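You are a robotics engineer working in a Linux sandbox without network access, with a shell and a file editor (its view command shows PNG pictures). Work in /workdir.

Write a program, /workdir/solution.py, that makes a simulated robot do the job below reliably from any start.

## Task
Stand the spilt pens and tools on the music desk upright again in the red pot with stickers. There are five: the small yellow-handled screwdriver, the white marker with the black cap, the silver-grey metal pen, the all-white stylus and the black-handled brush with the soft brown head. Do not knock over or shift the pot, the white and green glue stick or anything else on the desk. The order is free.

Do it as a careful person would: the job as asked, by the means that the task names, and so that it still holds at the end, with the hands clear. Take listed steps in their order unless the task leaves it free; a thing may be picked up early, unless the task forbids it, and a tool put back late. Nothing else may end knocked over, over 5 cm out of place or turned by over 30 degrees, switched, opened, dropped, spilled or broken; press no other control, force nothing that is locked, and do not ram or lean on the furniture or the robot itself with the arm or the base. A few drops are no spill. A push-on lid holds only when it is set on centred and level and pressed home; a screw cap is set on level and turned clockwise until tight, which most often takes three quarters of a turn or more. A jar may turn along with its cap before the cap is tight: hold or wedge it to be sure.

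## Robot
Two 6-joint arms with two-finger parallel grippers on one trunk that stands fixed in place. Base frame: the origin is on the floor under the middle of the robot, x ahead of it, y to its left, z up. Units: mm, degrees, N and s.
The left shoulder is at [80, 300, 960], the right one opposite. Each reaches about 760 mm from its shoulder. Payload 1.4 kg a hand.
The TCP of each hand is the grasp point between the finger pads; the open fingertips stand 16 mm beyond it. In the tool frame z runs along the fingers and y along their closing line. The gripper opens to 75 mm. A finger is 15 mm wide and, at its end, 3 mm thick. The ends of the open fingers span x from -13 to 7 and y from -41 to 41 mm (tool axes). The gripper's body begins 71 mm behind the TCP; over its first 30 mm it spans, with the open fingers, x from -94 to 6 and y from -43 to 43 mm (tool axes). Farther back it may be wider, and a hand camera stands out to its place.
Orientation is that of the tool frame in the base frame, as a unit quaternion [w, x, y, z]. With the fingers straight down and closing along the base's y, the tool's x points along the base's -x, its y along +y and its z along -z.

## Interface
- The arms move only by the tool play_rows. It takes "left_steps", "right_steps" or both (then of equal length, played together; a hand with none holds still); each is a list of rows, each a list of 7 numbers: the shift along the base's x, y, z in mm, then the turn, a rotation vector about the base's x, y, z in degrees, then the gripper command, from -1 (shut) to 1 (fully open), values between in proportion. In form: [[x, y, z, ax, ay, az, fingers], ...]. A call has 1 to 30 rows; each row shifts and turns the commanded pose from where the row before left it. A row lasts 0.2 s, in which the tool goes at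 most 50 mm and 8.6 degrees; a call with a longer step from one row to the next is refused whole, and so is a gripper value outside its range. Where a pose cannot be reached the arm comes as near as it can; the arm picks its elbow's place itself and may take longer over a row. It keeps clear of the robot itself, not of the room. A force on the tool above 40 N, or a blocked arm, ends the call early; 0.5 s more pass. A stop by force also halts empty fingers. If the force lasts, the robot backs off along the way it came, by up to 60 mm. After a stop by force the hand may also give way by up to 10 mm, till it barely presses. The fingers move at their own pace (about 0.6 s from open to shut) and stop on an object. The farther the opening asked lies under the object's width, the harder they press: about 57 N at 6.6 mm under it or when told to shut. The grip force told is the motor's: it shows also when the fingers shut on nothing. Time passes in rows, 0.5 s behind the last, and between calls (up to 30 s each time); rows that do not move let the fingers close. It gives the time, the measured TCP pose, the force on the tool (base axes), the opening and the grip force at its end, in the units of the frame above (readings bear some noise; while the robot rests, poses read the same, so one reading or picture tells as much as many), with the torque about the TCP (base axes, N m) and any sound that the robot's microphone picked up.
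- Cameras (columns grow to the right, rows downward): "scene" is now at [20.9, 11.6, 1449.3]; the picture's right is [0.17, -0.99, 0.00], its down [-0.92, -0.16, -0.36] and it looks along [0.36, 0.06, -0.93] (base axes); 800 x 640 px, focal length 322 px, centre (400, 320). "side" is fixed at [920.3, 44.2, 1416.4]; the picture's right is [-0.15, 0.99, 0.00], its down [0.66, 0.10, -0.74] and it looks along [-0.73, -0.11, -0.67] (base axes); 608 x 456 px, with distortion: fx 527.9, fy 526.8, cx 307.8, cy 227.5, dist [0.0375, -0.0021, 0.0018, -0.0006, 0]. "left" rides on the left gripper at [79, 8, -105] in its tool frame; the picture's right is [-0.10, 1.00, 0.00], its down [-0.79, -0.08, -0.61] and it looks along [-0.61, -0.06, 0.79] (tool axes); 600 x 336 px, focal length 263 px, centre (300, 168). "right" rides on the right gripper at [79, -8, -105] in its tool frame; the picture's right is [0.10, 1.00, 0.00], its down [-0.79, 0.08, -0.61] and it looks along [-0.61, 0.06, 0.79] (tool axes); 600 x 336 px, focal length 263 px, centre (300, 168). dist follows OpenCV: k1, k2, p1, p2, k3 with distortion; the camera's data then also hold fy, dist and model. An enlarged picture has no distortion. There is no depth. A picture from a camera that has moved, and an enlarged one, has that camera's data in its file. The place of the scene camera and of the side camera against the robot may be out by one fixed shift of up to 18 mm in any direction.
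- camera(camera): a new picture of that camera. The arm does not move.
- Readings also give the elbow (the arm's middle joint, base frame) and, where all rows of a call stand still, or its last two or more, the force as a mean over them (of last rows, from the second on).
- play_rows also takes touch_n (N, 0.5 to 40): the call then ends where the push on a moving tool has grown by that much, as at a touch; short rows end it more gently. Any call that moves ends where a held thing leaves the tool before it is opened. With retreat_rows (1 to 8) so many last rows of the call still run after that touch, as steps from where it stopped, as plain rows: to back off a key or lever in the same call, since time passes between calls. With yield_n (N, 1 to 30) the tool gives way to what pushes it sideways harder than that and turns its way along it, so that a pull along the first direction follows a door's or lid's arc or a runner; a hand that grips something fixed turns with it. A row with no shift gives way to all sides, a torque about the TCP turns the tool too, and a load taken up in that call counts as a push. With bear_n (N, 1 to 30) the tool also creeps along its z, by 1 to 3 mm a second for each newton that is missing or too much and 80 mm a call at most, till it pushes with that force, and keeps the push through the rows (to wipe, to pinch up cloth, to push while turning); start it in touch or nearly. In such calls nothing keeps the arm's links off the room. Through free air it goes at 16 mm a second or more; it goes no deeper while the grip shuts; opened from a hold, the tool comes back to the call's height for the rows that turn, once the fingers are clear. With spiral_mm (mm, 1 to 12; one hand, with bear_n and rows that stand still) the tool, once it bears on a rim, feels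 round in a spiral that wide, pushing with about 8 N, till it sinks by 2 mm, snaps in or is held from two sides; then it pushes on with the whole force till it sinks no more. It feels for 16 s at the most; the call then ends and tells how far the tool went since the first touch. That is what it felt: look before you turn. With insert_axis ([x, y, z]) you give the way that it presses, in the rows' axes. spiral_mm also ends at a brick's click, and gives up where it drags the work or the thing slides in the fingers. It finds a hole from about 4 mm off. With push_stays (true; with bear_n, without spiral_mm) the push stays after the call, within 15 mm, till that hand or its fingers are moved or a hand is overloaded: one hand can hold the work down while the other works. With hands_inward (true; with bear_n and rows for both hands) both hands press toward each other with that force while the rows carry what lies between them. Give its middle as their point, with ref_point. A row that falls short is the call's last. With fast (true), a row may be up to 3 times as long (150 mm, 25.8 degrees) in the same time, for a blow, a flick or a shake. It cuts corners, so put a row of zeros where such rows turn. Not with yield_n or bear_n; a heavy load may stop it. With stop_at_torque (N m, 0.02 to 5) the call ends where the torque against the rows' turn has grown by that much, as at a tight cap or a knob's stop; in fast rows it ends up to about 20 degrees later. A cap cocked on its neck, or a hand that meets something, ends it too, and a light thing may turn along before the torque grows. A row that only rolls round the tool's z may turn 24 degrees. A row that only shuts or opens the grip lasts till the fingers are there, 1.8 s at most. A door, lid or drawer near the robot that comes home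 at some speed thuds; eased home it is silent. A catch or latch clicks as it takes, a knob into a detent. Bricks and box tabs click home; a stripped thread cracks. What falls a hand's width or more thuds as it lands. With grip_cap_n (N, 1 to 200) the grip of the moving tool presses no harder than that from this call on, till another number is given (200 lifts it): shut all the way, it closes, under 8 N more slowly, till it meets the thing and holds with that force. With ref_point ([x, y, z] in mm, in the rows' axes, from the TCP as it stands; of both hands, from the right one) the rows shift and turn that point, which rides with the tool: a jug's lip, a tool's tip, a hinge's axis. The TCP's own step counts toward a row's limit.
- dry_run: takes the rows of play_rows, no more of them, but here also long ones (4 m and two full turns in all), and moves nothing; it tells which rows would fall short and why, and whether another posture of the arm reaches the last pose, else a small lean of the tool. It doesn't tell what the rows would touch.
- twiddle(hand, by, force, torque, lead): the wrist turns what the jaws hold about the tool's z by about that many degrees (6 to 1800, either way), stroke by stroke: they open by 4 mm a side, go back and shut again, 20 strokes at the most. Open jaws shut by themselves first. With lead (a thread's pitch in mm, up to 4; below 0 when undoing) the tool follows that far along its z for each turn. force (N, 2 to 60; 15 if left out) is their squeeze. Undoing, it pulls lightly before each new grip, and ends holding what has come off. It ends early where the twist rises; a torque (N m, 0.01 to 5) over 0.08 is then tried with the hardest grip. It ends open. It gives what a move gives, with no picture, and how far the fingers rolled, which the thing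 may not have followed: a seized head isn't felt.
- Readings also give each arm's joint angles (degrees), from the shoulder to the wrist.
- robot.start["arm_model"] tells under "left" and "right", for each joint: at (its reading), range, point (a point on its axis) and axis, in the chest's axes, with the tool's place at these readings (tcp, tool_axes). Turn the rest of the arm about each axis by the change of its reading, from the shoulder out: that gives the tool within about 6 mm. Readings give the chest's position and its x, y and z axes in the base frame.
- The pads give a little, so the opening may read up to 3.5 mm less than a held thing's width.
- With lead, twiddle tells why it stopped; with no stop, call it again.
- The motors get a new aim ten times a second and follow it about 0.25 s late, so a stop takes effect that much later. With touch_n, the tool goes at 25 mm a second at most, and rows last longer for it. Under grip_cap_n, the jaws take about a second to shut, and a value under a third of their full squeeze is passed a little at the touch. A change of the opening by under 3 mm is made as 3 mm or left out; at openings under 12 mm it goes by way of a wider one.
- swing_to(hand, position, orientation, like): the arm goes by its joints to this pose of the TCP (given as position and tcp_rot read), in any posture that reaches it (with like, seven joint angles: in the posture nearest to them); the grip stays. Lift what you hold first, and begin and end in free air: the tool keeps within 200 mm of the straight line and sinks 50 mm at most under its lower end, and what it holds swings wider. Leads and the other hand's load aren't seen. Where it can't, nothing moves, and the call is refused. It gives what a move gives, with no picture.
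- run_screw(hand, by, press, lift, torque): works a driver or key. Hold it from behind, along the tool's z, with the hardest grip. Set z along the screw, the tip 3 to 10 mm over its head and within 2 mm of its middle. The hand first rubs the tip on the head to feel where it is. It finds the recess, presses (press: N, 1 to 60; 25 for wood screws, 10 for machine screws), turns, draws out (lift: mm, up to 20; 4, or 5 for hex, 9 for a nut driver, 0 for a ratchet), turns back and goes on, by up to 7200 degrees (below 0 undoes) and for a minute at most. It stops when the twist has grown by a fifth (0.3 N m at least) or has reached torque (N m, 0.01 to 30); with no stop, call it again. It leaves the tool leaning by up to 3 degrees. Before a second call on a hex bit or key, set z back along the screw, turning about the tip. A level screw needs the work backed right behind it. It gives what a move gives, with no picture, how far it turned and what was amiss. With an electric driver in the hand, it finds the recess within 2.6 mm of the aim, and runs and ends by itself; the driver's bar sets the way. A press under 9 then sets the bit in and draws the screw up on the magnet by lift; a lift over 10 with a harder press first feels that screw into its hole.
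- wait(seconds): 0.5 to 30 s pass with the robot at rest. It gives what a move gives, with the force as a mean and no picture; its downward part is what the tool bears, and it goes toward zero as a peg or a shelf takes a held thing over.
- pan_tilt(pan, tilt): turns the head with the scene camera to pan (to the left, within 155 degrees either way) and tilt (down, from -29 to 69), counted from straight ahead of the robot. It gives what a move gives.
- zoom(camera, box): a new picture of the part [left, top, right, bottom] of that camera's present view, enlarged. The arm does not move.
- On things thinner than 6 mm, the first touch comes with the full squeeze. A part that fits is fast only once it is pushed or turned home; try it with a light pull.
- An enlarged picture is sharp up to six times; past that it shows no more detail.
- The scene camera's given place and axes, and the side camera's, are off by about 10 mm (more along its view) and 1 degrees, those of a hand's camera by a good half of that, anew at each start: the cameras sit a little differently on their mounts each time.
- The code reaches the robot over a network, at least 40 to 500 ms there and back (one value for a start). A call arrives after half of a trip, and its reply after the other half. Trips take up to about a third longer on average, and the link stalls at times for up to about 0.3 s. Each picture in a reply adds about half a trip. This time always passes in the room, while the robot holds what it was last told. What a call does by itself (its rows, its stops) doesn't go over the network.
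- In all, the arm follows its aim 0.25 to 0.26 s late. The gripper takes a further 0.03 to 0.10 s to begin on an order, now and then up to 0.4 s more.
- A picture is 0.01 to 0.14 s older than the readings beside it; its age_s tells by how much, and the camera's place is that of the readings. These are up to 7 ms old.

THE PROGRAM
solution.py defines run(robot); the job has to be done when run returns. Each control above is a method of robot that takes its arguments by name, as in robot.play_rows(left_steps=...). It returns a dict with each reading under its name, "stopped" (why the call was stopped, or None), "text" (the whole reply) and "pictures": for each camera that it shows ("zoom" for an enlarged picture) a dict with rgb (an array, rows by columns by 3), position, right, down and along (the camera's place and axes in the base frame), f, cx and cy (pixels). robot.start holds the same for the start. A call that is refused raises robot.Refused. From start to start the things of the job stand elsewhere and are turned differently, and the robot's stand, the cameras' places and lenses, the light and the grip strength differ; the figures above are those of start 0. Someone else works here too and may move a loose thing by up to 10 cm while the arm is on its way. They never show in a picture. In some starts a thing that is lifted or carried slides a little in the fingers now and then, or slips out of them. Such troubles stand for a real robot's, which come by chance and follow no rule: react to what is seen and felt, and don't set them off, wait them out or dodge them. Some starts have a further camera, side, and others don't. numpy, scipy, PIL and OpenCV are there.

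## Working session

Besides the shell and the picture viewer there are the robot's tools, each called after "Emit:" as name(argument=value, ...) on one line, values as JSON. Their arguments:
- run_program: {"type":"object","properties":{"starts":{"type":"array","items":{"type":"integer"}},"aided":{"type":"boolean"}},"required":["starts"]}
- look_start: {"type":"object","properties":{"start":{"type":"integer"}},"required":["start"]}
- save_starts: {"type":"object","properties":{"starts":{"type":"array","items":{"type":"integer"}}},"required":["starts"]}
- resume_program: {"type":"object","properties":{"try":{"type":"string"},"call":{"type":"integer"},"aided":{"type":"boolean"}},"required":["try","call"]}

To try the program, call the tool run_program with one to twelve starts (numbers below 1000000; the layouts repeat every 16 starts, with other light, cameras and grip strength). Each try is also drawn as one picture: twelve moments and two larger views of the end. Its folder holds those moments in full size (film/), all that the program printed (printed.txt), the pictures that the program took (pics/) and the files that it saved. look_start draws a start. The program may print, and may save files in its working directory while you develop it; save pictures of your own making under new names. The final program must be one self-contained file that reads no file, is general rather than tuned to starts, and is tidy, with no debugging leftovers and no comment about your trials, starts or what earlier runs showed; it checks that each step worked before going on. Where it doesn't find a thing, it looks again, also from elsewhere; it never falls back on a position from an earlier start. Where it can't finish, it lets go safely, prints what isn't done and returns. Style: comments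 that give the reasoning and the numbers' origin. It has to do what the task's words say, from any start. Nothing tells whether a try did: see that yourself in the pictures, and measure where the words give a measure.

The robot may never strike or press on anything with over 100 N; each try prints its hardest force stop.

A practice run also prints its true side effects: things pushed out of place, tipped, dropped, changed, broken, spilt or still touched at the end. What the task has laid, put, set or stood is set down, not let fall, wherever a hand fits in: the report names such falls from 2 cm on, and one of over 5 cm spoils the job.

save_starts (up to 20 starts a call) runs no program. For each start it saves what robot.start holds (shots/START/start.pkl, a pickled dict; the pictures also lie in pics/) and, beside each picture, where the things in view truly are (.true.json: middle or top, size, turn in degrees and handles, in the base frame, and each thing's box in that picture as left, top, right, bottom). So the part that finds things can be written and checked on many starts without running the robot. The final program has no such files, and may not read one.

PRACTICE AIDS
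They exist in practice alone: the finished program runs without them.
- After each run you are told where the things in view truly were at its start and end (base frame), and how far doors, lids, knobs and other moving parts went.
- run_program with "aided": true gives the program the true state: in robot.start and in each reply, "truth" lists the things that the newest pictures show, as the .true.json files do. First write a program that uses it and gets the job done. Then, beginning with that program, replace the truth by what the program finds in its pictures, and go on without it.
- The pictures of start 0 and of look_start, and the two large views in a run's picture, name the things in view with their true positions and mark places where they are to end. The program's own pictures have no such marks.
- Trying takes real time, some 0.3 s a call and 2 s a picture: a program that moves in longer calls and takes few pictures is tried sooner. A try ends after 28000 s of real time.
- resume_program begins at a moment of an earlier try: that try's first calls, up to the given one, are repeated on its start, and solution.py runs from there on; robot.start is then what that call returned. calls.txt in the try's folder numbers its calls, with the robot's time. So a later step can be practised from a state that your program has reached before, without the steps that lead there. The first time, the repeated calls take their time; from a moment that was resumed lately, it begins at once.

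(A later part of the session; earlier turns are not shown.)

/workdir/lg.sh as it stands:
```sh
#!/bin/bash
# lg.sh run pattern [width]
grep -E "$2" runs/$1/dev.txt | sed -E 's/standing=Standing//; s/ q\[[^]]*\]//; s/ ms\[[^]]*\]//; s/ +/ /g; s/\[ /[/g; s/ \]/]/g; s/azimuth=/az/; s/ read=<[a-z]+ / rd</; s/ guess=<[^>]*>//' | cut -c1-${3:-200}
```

Emit:
run_program(starts=[3,5,8,1], aided=true)

```text
start 3: the program ran to its end; ended at 383 s after 220 calls; force stops 0; side effects: none; picture: runs/014_start3/film.png
truly, at the start (base frame, mm): make-up brush middle [491.0, 29.0, 766.0], turned -169.0 degrees; pen pot middle [381.0, -112.0, 805.0], turned 158.0 degrees; small screwdriver middle [245.0, -140.0, 756.0], turned -90.0 degrees; fine marker middle [270.0, 60.0, 756.0], turned -90.0 degrees; steel pen middle [247.0, 35.0, 755.0], turned -90.0 degrees; stylus middle [243.0, -17.0, 754.0], turned -90.0 degrees; keypad slash key middle [352.0, 311.0, 777.0], slid to -0.0 (shut 0.0, open 4.0); keypad star key middle [352.0, 293.0, 777.0], slid to -0.0 (shut 0.0, open 4.0); keypad number-lock key middle [352.0, 330.0, 777.0], slid to -0.0 (shut 0.0, open 4.0); keypad minus key middle [352.0, 274.0, 777.0], slid to -0.0 (shut 0.0, open 4.0); pause key middle [379.0, 354.0, 777.0], slid to -0.0 (shut 0.0, open 4.0); keypad eight key middle [333.0, 312.0, 777.0], slid to -0.0 (shut 0.0, open 4.0); keypad nine key middle [333.0, 293.0, 777.0], slid to -0.0 (shut 0.0, open 4.0); page-up key middle [352.0, 354.0, 777.0], slid to -0.0 (shut 0.0, open 4.0); keypad seven key middle [333.0, 331.0, 777.0], slid to -0.0 (shut 0.0, open 4.0); scroll key middle [379.0, 373.0, 777.0], slid to -0.0 (shut 0.0, open 4.0)
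truly, at the end (base frame, mm): make-up brush middle [389.0, -97.0, 837.0], turned -22.0 degrees; pen pot middle [384.0, -109.0, 805.0], turned 156.0 degrees; small screwdriver middle [245.0, -140.0, 756.0], turned -90.0 degrees; fine marker middle [389.0, -117.0, 817.0], turned -64.0 degrees; steel pen middle [393.0, -106.0, 819.0], turned -55.0 degrees; stylus middle [386.0, -126.0, 813.0], turned -1.0 degrees; keypad star key middle [352.0, 293.0, 777.0], slid to -0.0 (shut 0.0, open 4.0); keypad slash key middle [352.0, 311.0, 777.0], slid to -0.0 (shut 0.0, open 4.0); keypad minus key middle [352.0, 274.0, 777.0], slid to -0.0 (shut 0.0, open 4.0); keypad number-lock key middle [352.0, 330.0, 777.0], slid to -0.0 (shut 0.0, open 4.0); pause key middle [379.0, 354.0, 777.0], slid to -0.0 (shut 0.0, open 4.0); keypad nine key middle [333.0, 293.0, 777.0], slid to -0.0 (shut 0.0, open 4.0); keypad eight key middle [333.0, 312.0, 777.0], slid to -0.0 (shut 0.0, open 4.0); page-up key middle [352.0, 354.0, 777.0], slid to -0.0 (shut 0.0, open 4.0); keypad seven key middle [333.0, 331.0, 777.0], slid to -0.0 (shut 0.0, open 4.0); scroll key middle [379.0, 373.0, 777.0], slid to -0.0 (shut 0.0, open 4.0)
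truly, parts that move: keypad slash key slides from 0 (shut) to 4 (open) mm: -0 at the start, -0 to -0 on the way, -0 at the end; keypad star key slides from 0 (shut) to 4 (open) mm: -0 at the start, -0 to -0 on the way, -0 at the end; keypad number-lock key slides from 0 (shut) to 4 (open) mm: -0 at the start, -0 to -0 on the way, -0 at the end; keypad minus key slides from 0 (shut) to 4 (open) mm: -0 at the start, -0 to -0 on the way, -0 at the end; pause key slides from 0 (shut) to 4 (open) mm: -0 at the start, -0 to -0 on the way, -0 at the end; keypad eight key slides from 0 (shut) to 4 (open) mm: -0 at the start, -0 to -0 on the way, -0 at the end; keypad nine key slides from 0 (shut) to 4 (open) mm: -0 at the start, -0 to -0 on the way, -0 at the end; page-up key slides from 0 (shut) to 4 (open) mm: -0 at the start, -0 to -0 on the way, -0 at the end
stylus: the fingers missed it
~~~~^^^^^^^^^^^^^
  File "solution.py", line 1384, in run
    job.survey(job.step())
               ~~~~~~~~^^
  File "solution.py", line 1335, in step
    thing, grip, place = self.choose()
                         ~~~~~~~~~~~^^
  File "solution.py", line 1330, in choose
    raise Setback("no hand has room to take any of the things")
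<run_path>.Setback: no hand has room to take any of the things

start 5: the program ran to its end; ended at 376 s after 244 calls; force stops 0; side effects: none; picture: runs/014_start5/film.png
truly, at the start (base frame, mm): make-up brush middle [499.0, 109.0, 766.0], turned 81.0 degrees; pen pot middle [620.0, -73.0, 805.0], turned 15.0 degrees; small screwdriver middle [345.0, -90.0, 756.0], turned -90.0 degrees; fine marker middle [370.0, 110.0, 756.0], turned -90.0 degrees; steel pen middle [347.0, 85.0, 755.0], turned -90.0 degrees; stylus middle [343.0, 33.0, 754.0], turned -90.0 degrees; keypad enter key middle [385.0, 324.0, 777.0], slid to -0.0 (shut 0.0, open 4.0); keypad plus key middle [423.0, 324.0, 777.0], slid to -0.0 (shut 0.0, open 4.0); keypad three key middle [395.0, 343.0, 777.0], slid to -0.0 (shut 0.0, open 4.0); keypad six key middle [414.0, 343.0, 777.0], slid to -0.0 (shut 0.0, open 4.0); keypad dot key middle [376.0, 343.0, 777.0], slid to -0.0 (shut 0.0, open 4.0); mouse main button middle [444.0, 285.0, 776.0], slid to -0.0 (shut 0.0, open 1.0); keypad nine key middle [433.0, 343.0, 777.0], slid to -0.0 (shut 0.0, open 4.0); keypad minus key middle [452.0, 324.0, 777.0], slid to -0.0 (shut 0.0, open 4.0); mouse wheel middle [448.0, 269.0, 776.0], turned to -0.0 degrees (shut 0.0, open 360.0); keypad two key middle [395.0, 362.0, 777.0], slid to -0.0 (shut 0.0, open 4.0)
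truly, at the end (base frame, mm): make-up brush middle [629.0, -98.0, 836.0], turned 7.0 degrees; pen pot middle [621.0, -76.0, 805.0], turned 15.0 degrees; small screwdriver middle [622.0, -73.0, 810.0], turned -78.0 degrees; fine marker middle [629.0, -84.0, 817.0], turned -118.0 degrees; steel pen middle [637.0, -52.0, 825.0], turned -129.0 degrees; stylus middle [624.0, -63.0, 812.0], turned -59.0 degrees; keypad enter key middle [385.0, 324.0, 777.0], slid to -0.0 (shut 0.0, open 4.0); keypad plus key middle [423.0, 324.0, 777.0], slid to -0.0 (shut 0.0, open 4.0); keypad three key middle [395.0, 343.0, 777.0], slid to -0.0 (shut 0.0, open 4.0); keypad six key middle [414.0, 343.0, 777.0], slid to -0.0 (shut 0.0, open 4.0); keypad dot key middle [376.0, 343.0, 777.0], slid to -0.0 (shut 0.0, open 4.0); mouse main button middle [444.0, 285.0, 776.0], slid to -0.0 (shut 0.0, open 1.0); keypad nine key middle [433.0, 343.0, 777.0], slid to -0.0 (shut 0.0, open 4.0); keypad minus key middle [452.0, 324.0, 777.0], slid to -0.0 (shut 0.0, open 4.0); mouse wheel middle [448.0, 269.0, 776.0], turned to -0.0 degrees (shut 0.0, open 360.0); keypad two key middle [395.0, 362.0, 777.0], slid to -0.0 (shut 0.0, open 4.0)
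truly, parts that move: keypad enter key slides from 0 (shut) to 4 (open) mm: -0 at the start, -0 to -0 on the way, -0 at the end; keypad plus key slides from 0 (shut) to 4 (open) mm: -0 at the start, -0 to -0 on the way, -0 at the end; keypad three key slides from 0 (shut) to 4 (open) mm: -0 at the start, -0 to -0 on the way, -0 at the end; keypad six key slides from 0 (shut) to 4 (open) mm: -0 at the start, -0 to -0 on the way, -0 at the end; keypad dot key slides from 0 (shut) to 4 (open) mm: -0 at the start, -0 to -0 on the way, -0 at the end; mouse main button slides from 0 (shut) to 1 (open) mm: -0 at the start, -0 to -0 on the way, -0 at the end; keypad nine key slides from 0 (shut) to 4 (open) mm: -0 at the start, -0 to -0 on the way, -0 at the end; keypad minus key slides from 0 (shut) to 4 (open) mm: -0 at the start, -0 to -0 on the way, -0 at the end
in the pot: 5

start 8: the program ran to its end; ended at 368 s after 244 calls; force stops 0; side effects: none; picture: runs/014_start8/film.png
truly, at the start (base frame, mm): make-up brush middle [432.0, -28.0, 766.0], turned -98.0 degrees; pen pot middle [534.0, -64.0, 805.0], turned 2.0 degrees; small screwdriver middle [295.0, -90.0, 756.0], turned -90.0 degrees; fine marker middle [320.0, 110.0, 756.0], turned -90.0 degrees; steel pen middle [297.0, 85.0, 755.0], turned -90.0 degrees; stylus middle [293.0, 33.0, 754.0], turned -90.0 degrees; mouse main button middle [394.0, 285.0, 776.0], slid to -0.0 (shut 0.0, open 1.0); keypad minus key middle [402.0, 324.0, 777.0], slid to -0.0 (shut 0.0, open 4.0); mouse wheel middle [398.0, 269.0, 776.0], turned to -0.0 degrees (shut 0.0, open 360.0); keypad plus key middle [373.0, 324.0, 777.0], slid to -0.0 (shut 0.0, open 4.0); keypad star key middle [402.0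, 343.0, 777.0], slid to -0.0 (shut 0.0, open 4.0); keypad nine key middle [383.0, 343.0, 777.0], slid to -0.0 (shut 0.0, open 4.0); mouse menu button middle [402.0, 253.0, 776.0], slid to -0.0 (shut 0.0, open 1.0); keypad six key middle [364.0, 343.0, 777.0], slid to -0.0 (shut 0.0, open 4.0); keypad slash key middle [402.0, 361.0, 777.0], slid to -0.0 (shut 0.0, open 4.0); keypad eight key middle [383.0, 362.0, 777.0], slid to -0.0 (shut 0.0, open 4.0)
truly, at the end (base frame, mm): make-up brush middle [543.0, -85.0, 838.0], turned 29.0 degrees; pen pot middle [537.0, -67.0, 805.0], turned 4.0 degrees; small screwdriver middle [538.0, -64.0, 810.0], turned -20.0 degrees; fine marker middle [549.0, -75.0, 819.0], turned -128.0 degrees; steel pen middle [552.0, -44.0, 825.0], turned -116.0 degrees; stylus middle [540.0, -54.0, 812.0], turned -46.0 degrees; mouse main button middle [394.0, 285.0, 776.0], slid to -0.0 (shut 0.0, open 1.0); keypad minus key middle [402.0, 324.0, 777.0], slid to -0.0 (shut 0.0, open 4.0); mouse wheel middle [398.0, 269.0, 776.0], turned to -0.0 degrees (shut 0.0, open 360.0); keypad plus key middle [373.0, 324.0, 777.0], slid to -0.0 (shut 0.0, open 4.0); keypad star key middle [402.0, 343.0, 777.0], slid to -0.0 (shut 0.0, open 4.0); mouse menu button middle [402.0, 253.0, 776.0], slid to -0.0 (shut 0.0, open 1.0); keypad nine key middle [383.0, 343.0, 777.0], slid to -0.0 (shut 0.0, open 4.0); keypad six key middle [364.0, 343.0, 777.0], slid to -0.0 (shut 0.0, open 4.0); keypad enter key middle [335.0, 324.0, 777.0], slid to -0.0 (shut 0.0, open 4.0); keypad slash key middle [402.0, 361.0, 777.0], slid to -0.0 (shut 0.0, open 4.0)
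truly, parts that move: mouse main button slides from 0 (shut) to 1 (open) mm: -0 at the start, -0 to -0 on the way, -0 at the end; keypad minus key slides from 0 (shut) to 4 (open) mm: -0 at the start, -0 to -0 on the way, -0 at the end; mouse wheel turns from 0 (shut) to 360 (open) degrees: -0 at the start, -0 to -0 on the way, -0 at the end; keypad plus key slides from 0 (shut) to 4 (open) mm: -0 at the start, -0 to -0 on the way, -0 at the end; keypad star key slides from 0 (shut) to 4 (open) mm: -0 at the start, -0 to -0 on the way, -0 at the end; keypad nine key slides from 0 (shut) to 4 (open) mm: -0 at the start, -0 to -0 on the way, -0 at the end; mouse menu button slides from 0 (shut) to 1 (open) mm: -0 at the start, -0 to -0 on the way, -0 at the end; keypad six key slides from 0 (shut) to 4 (open) mm: -0 at the start, -0 to -0 on the way, -0 at the end
in the pot: 5

start 1: the program ran to its end; ended at 534 s after 307 calls; force stops 0; side effects: none; picture: runs/014_start1/film.png
truly, at the start (base frame, mm): make-up brush middle [558.0, -35.0, 766.0], turned 132.0 degrees; pen pot middle [532.0, -144.0, 805.0], turned -148.0 degrees; small screwdriver middle [357.0, 11.0, 756.0], turned -135.0 degrees; fine marker middle [516.0, 134.0, 756.0], turned -135.0 degrees; steel pen middle [482.0, 133.0, 755.0], turned -135.0 degrees; stylus middle [442.0, 99.0, 754.0], turned -135.0 degrees; computer mouse middle [656.0, 208.0, 772.0], turned -121.0 degrees; keypad enter key middle [678.0, 275.0, 777.0], slid to -0.0 (shut 0.0, open 4.0); keypad dot key middle [685.0, 295.0, 777.0], slid to -0.0 (shut 0.0, open 4.0); glue stick cap middle [651.0, -127.0, 823.0], turned -135.0 degrees; keypad three key middle [699.0, 282.0, 777.0], slid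 to -0.0 (shut 0.0, open 4.0); mouse menu button middle [675.0, 177.0, 776.0], slid to -0.0 (shut 0.0, open 1.0); mouse wheel middle [684.0, 191.0, 776.0], turned to -0.0 degrees (shut 0.0, open 360.0); glue stick middle [651.0, -127.0, 780.0], turned -135.0 degrees; mouse main button middle [692.0, 206.0, 776.0], slid to -0.0 (shut 0.0, open 1.0); keypad zero key middle [706.0, 315.0, 777.0], slid to -0.0 (shut 0.0, open 4.0)
truly, at the end (base frame, mm): make-up brush middle [539.0, -172.0, 837.0], turned 5.0 degrees; pen pot middle [532.0, -148.0, 805.0], turned -145.0 degrees; small screwdriver middle [532.0, -148.0, 810.0], turned -69.0 degrees; fine marker middle [538.0, -128.0, 819.0], turned 150.0 degrees; steel pen middle [542.0, -158.0, 820.0], turned -126.0 degrees; stylus middle [534.0, -138.0, 812.0], turned -131.0 degrees; computer mouse middle [656.0, 208.0, 772.0], turned -121.0 degrees; keypad enter key middle [678.0, 275.0, 777.0], slid to -0.0 (shut 0.0, open 4.0); keypad dot key middle [685.0, 295.0, 777.0], slid to -0.0 (shut 0.0, open 4.0); glue stick cap middle [651.0, -127.0, 823.0], turned -135.0 degrees; keypad three key middle [699.0, 282.0, 777.0], slid to -0.0 (shut 0.0, open 4.0); glue stick middle [651.0, -127.0, 780.0], turned -135.0 degrees; mouse menu button middle [675.0, 177.0, 776.0], slid to -0.0 (shut 0.0, open 1.0); mouse wheel middle [684.0, 191.0, 776.0], turned to -0.0 degrees (shut 0.0, open 360.0); mouse main button middle [692.0, 206.0, 776.0], slid to -0.0 (shut 0.0, open 1.0); keypad zero key middle [706.0, 315.0, 777.0], slid to -0.0 (shut 0.0, open 4.0)
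truly, parts that move: keypad enter key slides from 0 (shut) to 4 (open) mm: -0 at the start, -0 to -0 on the way, -0 at the end; keypad dot key slides from 0 (shut) to 4 (open) mm: -0 at the start, -0 to -0 on the way, -0 at the end; keypad three key slides from 0 (shut) to 4 (open) mm: -0 at the start, -0 to -0 on the way, -0 at the end; mouse menu button slides from 0 (shut) to 1 (open) mm: -0 at the start, -0 to -0 on the way, -0 at the end; mouse wheel turns from 0 (shut) to 360 (open) degrees: -0 at the start, -0 to -0 on the way, -0 at the end; mouse main button slides from 0 (shut) to 1 (open) mm: -0 at the start, -0 to -0 on the way, -0 at the end; keypad zero key slides from 0 (shut) to 4 (open) mm: -0 at the start, -0 to -0 on the way, -0 at the end; last c piano key turns from 0 (shut) to 3 (open) degrees: -0 at the start, -0 to -0 on the way, -0 at the end
screwdriver: it is no longer under the fingers
marker: the right arm stopped: stopped in row 7 (right hand): the held thing left the tool; the commanded pose is now the measured one
in the pot: 5
```

```bash
cd /workdir && cat > ins.sh <<'E'
#!/bin/bash
# compact insertion log
grep -E "choice|inside| in |TRUE|setback|rim |!!" runs/$1/dev.txt | sed -E 's/ t[0-9]+ (choice|inside|in|rim|setback)/ \1/; s/arm=(.) p.*q\[[^]]*\]/\1/; s/thing=<(\w+)[^>]*>/\1/; s/place=<[^>]*>/MOVE/; s/place=None//; s/ +/ /g; s/\[ /[/g; s/ \]/]/g; s/coarse=\[[^]]*\] //; s/touched=False//; s/ grip=/ /' | awk '/choice/{printf "\n"} {printf "%s |",$0}' | sed 's/ TRUE//g' | cut -c1-${2:-700}; echo
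E
chmod +x ins.sh; ./ins.sh 014_start3; ./ins.sh 014_start8; ./lg.sh 014_start3 "plans" | tail -3; ./lg.sh 014_start3 "stylu.*score|gripped" 150| head -12
```

```text
 POT 381,-112 |
#4 choice marke <r f0 at123 a10 r0 p6> merit=0.97 | marke 10,13 t19 f892 | marke 39,-1 t20 f891 | marke 11,-4 t19 f771 |#37 rim d009 best=[-3.4 0.8 -1.7 -2. -5.] fit=0.80 |#37 inside error=[-13.7 1.6 -16.1] sag=14.02 r  | marke -3,-3 t19 f753 |#40 in d010 r short=2.48 place=0  | marke 6,-2 t32 f753 |
#46 choice metal <r f0 at126 a10 r0 p10> merit=1.28 | pen 1,28 t19 f903 | pen 40,11 t20 f904 | pen 8,7 t19 f780 |#77 rim d019 best=[-3.5 0.9 -1.2 -2.9 -3.9] fit=0.81 |#77 inside error=[-4.9 2.2 -23.3] sag=14.35 r  | pen 1,7 t19 f755 |#81 in d020 r short=2.11 place=1  | pen 8,11 t31 f753 |
#87 choice stylu <r f0 at119 a10 r8 p10> merit=0.92 |#100 setback trouble=the fingers missed it r |
#106 choice stylu <r f0 at119 a10 r0 p10> merit=1.11 | stylu 5,1 t19 f901 | stylu 35,-11 t20 f902 | stylu 5,-14 t19 f781 |#137 rim d034 best=[-4.4 0.6 -1.4 -2.7 -4.3] fit=0.81 |#137 inside error=[-7.7 -0.6 -24.9] sag=14.81 r  | stylu -4,-18 t20 f754 |#141 in d035 r short=1.41 place=2  | marke 7,0 t32 f753; stylu 4,-10 t32 f752 |
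#147 choice brush <l f1 at74 a-10 r0 p10> MOVE merit=0.50 |
#175 choice brush <l f0 at106 a20 r0 p10> merit=0.65 | brush 3,29 t9 f896 | brush 23,25 t9 f896 | brush 8,27 t9 f797 |#208 rim d052 best=[-0.2 0.4 0.2 -1.6 -1.] fit=0.69 |#208 inside error=[-7.7 -6.6 -44.4] sag=0.21 l  | brush 1,22 t9 f752; marke 6,-5 t32 f753; pen 9,6 t32 f753; stylu 4,-14 t31 f752 |#214 in d053 l short=10.02 place=3  | brush 5,12 t28 f752; POT 384,-109; marke 5,-8 t32 f753; pen 9,3 t32 f753 |
#220 choice screw None merit=-inf | File "solution.py", line 1445, in run | File "solution.py", line 1384, in run | File "solution.py", line 1335, in step | File "solution.py", line 1330, in choose |

 POT 534,-64 |
#4 choice screw <r f0 at116 a0 r0 p10> merit=0.99 | screw 7,10 t15 f885 | screw 43,1 t15 f887 | screw 14,-3 t15 f772 |#39 rim d009 best=[-1.6 -0.7 -0. 0.3 -3.7] fit=0.83 |#39 inside error=[-18.3 3.5 -16.7] sag=20.50 r  | screw -3,-2 t14 f755 |#42 in d010 r short=3.77 place=0  | screw 1,-5 t32 f751 |
#48 choice stylu <r f0 at119 a10 r-8 p10> merit=1.19 | stylu 2,25 t16 f896 | stylu 31,19 t15 f900 | stylu 4,12 t16 f781 |#79 rim d019 best=[-3.7 0.1 -3.1 -0.4 -7.5] fit=0.77 |#79 inside error=[-2.1 3.1 -28.1] sag=20.76 r  | stylu 1,14 t16 f753 |#84 in d020 r short=3.93 place=1  | stylu 5,7 t33 f751 |
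#90 choice marke <l f0 at123 a10 r0 p6> merit=0.91 | marke -1,-6 t15 f900 | marke 31,-17 t14 f899 | screw 1,2 t33 f751; marke 4,-10 t14 f779; stylu 4,12 t32 f751 |#126 rim d031 best=[0.1 0.2 0.6 0.8 -1.7] fit=0.74 |#126 inside error=[-5.4 -1.8 -24.3] sag=7.56 l  | marke -1,-11 t14 f754 |#130 in d032 l short=3.28 place=2  | marke 13,-10 t26 f753 |
#136 choice metal <l f0 at126 a10 r0 p10> merit=1.09 | pen 9,24 t14 f902 | pen 41,20 t14 f905 | pen 14,26 t14 f777 |#168 rim d041 best=[0.9 -0. -1.1 0. -2.2] fit=0.75 |#168 inside error=[-2.5 -4.6 -20.2] sag=7.85 l  | pen 11,23 t15 f756 |#172 in d042 l short=2.70 place=3  | pen 17,21 t20 f753 |
#178 choice brush <r f1 at98 a0 r8 p10> MOVE merit=0.53 |
#202 choice brush <r f0 at106 a20 r0 p10> merit=0.68 | brush 5,-22 t11 f900 | brush 29,-23 t11 f899 | brush 11,-27 t11 f795 |#232 rim d057 best=[-4.9 1.3 -2.2 -2.5 -7.2] fit=0.62 |#232 inside error=[-3. 2.7 -43.4] sag=15.21 r  | brush 10,-25 t11 f753 |#238 in d058 r short=12.06 place=4  | brush 6,-18 t23 f751; POT 537,-67; screw 1,3 t33 f751; marke 12,-8 t27 f753; stylu 3,13 t31 f751 |

#147 t248 plans plans=[[brush, None, -inf], [screwdriver, None, -inf]]
#175 t306 plans plans=[[brush, <l f0 at106 a20 r0 p10>, 0.65], [screwdriver, None, -inf]]
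#220 t377 plans plans=[[screwdriver, None, -inf]]
#20 t40 gripped arm=r p[318. 74.8 772.3] gap9.4 desk_z=6.48
#59 t106 gripped arm=r p[291.2 47.9 771.7] gap8.3 desk_z=5.88
#90 t161 hover d023 arm=r p[279. -1.4 832.5] gap29.3 thing=<stylu foot[164.7 -8.1 754.5] b3.3 z0.00> score=1.00
#93 t164 sight d024 arm=r p[282.4 -2.1 793.5] gap29.3 thing=<stylu foot[166. -10.5 754.5] b2.9 z0.00> score=1.00
#95 t166 sight d025 arm=r p[285.1 -3.3 781.5] gap29.3 thing=<stylu foot[167.7 -12.2 754.5] b2.9 z0.00> score=1.00
#99 t170 sight d026 arm=r p[287.7 -4.2 772.6] gap29.3 thing=<stylu foot[163.8 -12. 761.2] b2.8 z0.00> score=1.00
#100 t171 gripped arm=r p[289.8 0. 777.7] gap0.0 desk_z=6.68
#109 t196 hover d028 arm=r p[285.7 47.1 836.9] gap29.0 thing=<stylu foot[165.3 40.3 754.5] b3.9 z0.00> score=1.00
#112 t199 sight d029 arm=r p[285.9 49. 795.9] gap29.0 thing=<stylu foot[167.1 37.4 754.5] b3.9 z0.00> score=1.00
#114 t201 sight d030 arm=r p[286.3 46.3 781.8] gap29.0 thing=<stylu foot[169.3 36.1 754.5] b3.5 z0.00> score=1.00
#118 t205 sight d031 arm=r p[290.4 42.7 771.5] gap29.0 thing=<stylu foot[166.7 35.5 760.] b3.2 z0.00> score=1.00
#119 t207 gripped arm=r p[290.3 42.9 771.5] gap7.0 desk_z=5.48
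```

```bash
cd /workdir && ./ins.sh 014_start1 420; ./lg.sh 014_start1 "survey" 230
```

```text
 POT 532,-144 |
#4 choice screw <r f0 at116 a10 r0 p10> merit=1.13 |#13 setback trouble=it is no longer under the fingers r |
#19 choice screw <r f0 at116 a-10 r-8 p10> merit=0.70 | screw 9,-8 t11 f917 | screw 9,4 t10 f921 | screw -21,2 t11 f808 |#50 rim d012 best=[1.7 -0.4 -1.6 0.4 2.2] fit=0.94 |#50 inside error=[10.5 -5.2 -45.9] sag=-13.75 r  | screw -9,-3 t10 f764 |#57 in d013 r short=11.31 place=0  | screw 1,1 t33 f751 |
#63 choice stylu <l f1 at119 a-10 r0 p10> merit=0.78 | stylu 11,15 t14 f908 | stylu 23,5 t13 f909 | stylu -1,11 t14 f783 |#100 rim d024 best=[-6. 3.6 -4.3 2. -1.6] fit=0.72 |#100 inside error=[-2.5 -3.9 -19.7] sag=1.75 l  | stylu -2,7 t14 f761 |#104 in d025 l short=7.90 place=1  | stylu 7,17 t29 f751 |
#110 choice metal <l f0 at126 a-10 r0 p6> merit=0.67 | pen 9,-7 t14 f898 | pen 35,-18 t13 f906 | screw 1,2 t33 f751; pen 6,-13 t13 f776 |#142 rim d034 best=[-2.5 0.4 -3. 2. -2.7] fit=0.69 |#142 inside error=[-7.1 -1.4 -18.6] sag=2.10 l  | pen -1,-14 t13 f756 |#146 in d035 l short=2.84 place=2  | pen 15,-8 t26 f753 |
#152 choice marke <l f0 at22 a0 r0 p10> MOVE merit=0.90 |
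#177 choice marke <r f1 at123 a10 r8 p10> merit=1.07 | !! play_rows stopped in row 7 (right hand): the held thing left the tool; the commanded pose is now the measured one [] |#193 setback trouble=the right arm stopped: stopped in row 7 (right hand): the held thing left the tool; the commanded pose is now the measured one r |
#199 choice marke <r f1 at123 a10 r8 p10> merit=0.77 | marke 29,13 t13 f895 | marke 46,20 t13 f898 | screw 0,-5 t32 f751; marke 13,19 t12 f779; pen 11,-18 t24 f753; stylu 5,6 t32 f751 |#229 rim d055 best=[0.9 1. -0.2 -0.7 7.3] fit=0.72 |#229 inside error=[-22. -1.3 -22.] sag=-9.25 r  | marke -10,17 t13 f756; stylu 3,4 t33 f751 |#233 in d056 r short=3.20 place=3  | marke 8,14 t29 f753 |
#239 choice brush <l f1 at50 a-25 r0 p10> MOVE merit=0.49 |
#263 choice brush <r f0 at106 a20 r0 p10> merit=0.69 | brush 8,-24 t9 f895 | brush 18,-26 t8 f897 | brush -1,-26 t8 f793 |#294 rim d070 best=[-1.9 -1.3 -0.2 0.9 -2.4] fit=0.69 |#294 inside error=[-2.5 2.1 -45.2] sag=-11.12 r  | brush -2,-24 t7 f753; screw 0,-2 t32 f751; marke 8,17 t28 f753; pen 15,-13 t24 f753; stylu 3,7 t33 f751 |#301 in d071 r short=8.08 place=4  | brush 7,-24 t26 f751; POT 532,-148; screw 0,0 t32 

#3 t1 survey d001 desk=pot[553.4 -134.3] glue[676.3 -118.4 0.] marke[535. 149.]b-46(0.98) brush[577. -21.]b129(0.95) stylu[461. 112.]b135(0.93) screw[374. 23.]b-45(0.83) metal[503. 146.]b-45(0.80)
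#18 t38 survey d005 desk=pot[553.6 -134.4] glue[676.3 -118.4 0.] marke[535. 149.]b-46(0.98) brush[577. -20.]b129(0.97) screw[398. -42.]b-52(0.96) stylu[461. 112.]b135(0.94) metal[503. 146.]b-44(0.80)
#62 t109 survey d014 desk=pot[553.4 -134.4] glue[676.3 -118.4 0.] marke[535. 149.]b-45(0.98) brush[577. -21.]b129(0.97) stylu[461. 112.]b135(0.93) metal[503. 146.]b-44(0.79)
#109 t189 survey d026 desk=pot[552.9 -134.3] glue[676.3 -118.4 0.] marke[535. 149.]b-46(0.98) brush[577. -21.]b129(0.97) metal[503. 147.]b-45(0.78)
#151 t257 survey d036 desk=pot[552.9 -134.4] glue[676.3 -118.4 0.] marke[535. 149.]b-46(0.98) brush[577. -20.]b129(0.97)
#176 t302 survey d042 desk=pot[552.9 -134.4] glue[676.3 -118.4 0.] marke[456. 43.]b-46(0.98) brush[577. -21.]b129(0.97)
#198 t343 survey d048 desk=pot[552.9 -134.4] glue[676.3 -118.4 0.] marke[462. 51.]b-44(0.97) brush[578. -20.]b128(0.93)
#238 t412 survey d057 desk=pot[553.3 -134.4] glue[676.3 -118.4 0.] brush[577. -20.]b129(0.97)
#262 t456 survey d063 desk=pot[553.3 -134.4] glue[676.3 -118.4 0.] brush[502. -19.]b145(0.94)
#306 t527 survey d072 desk=pot[552.9 -138.2] glue[676.3 -118.4 0.] 
```

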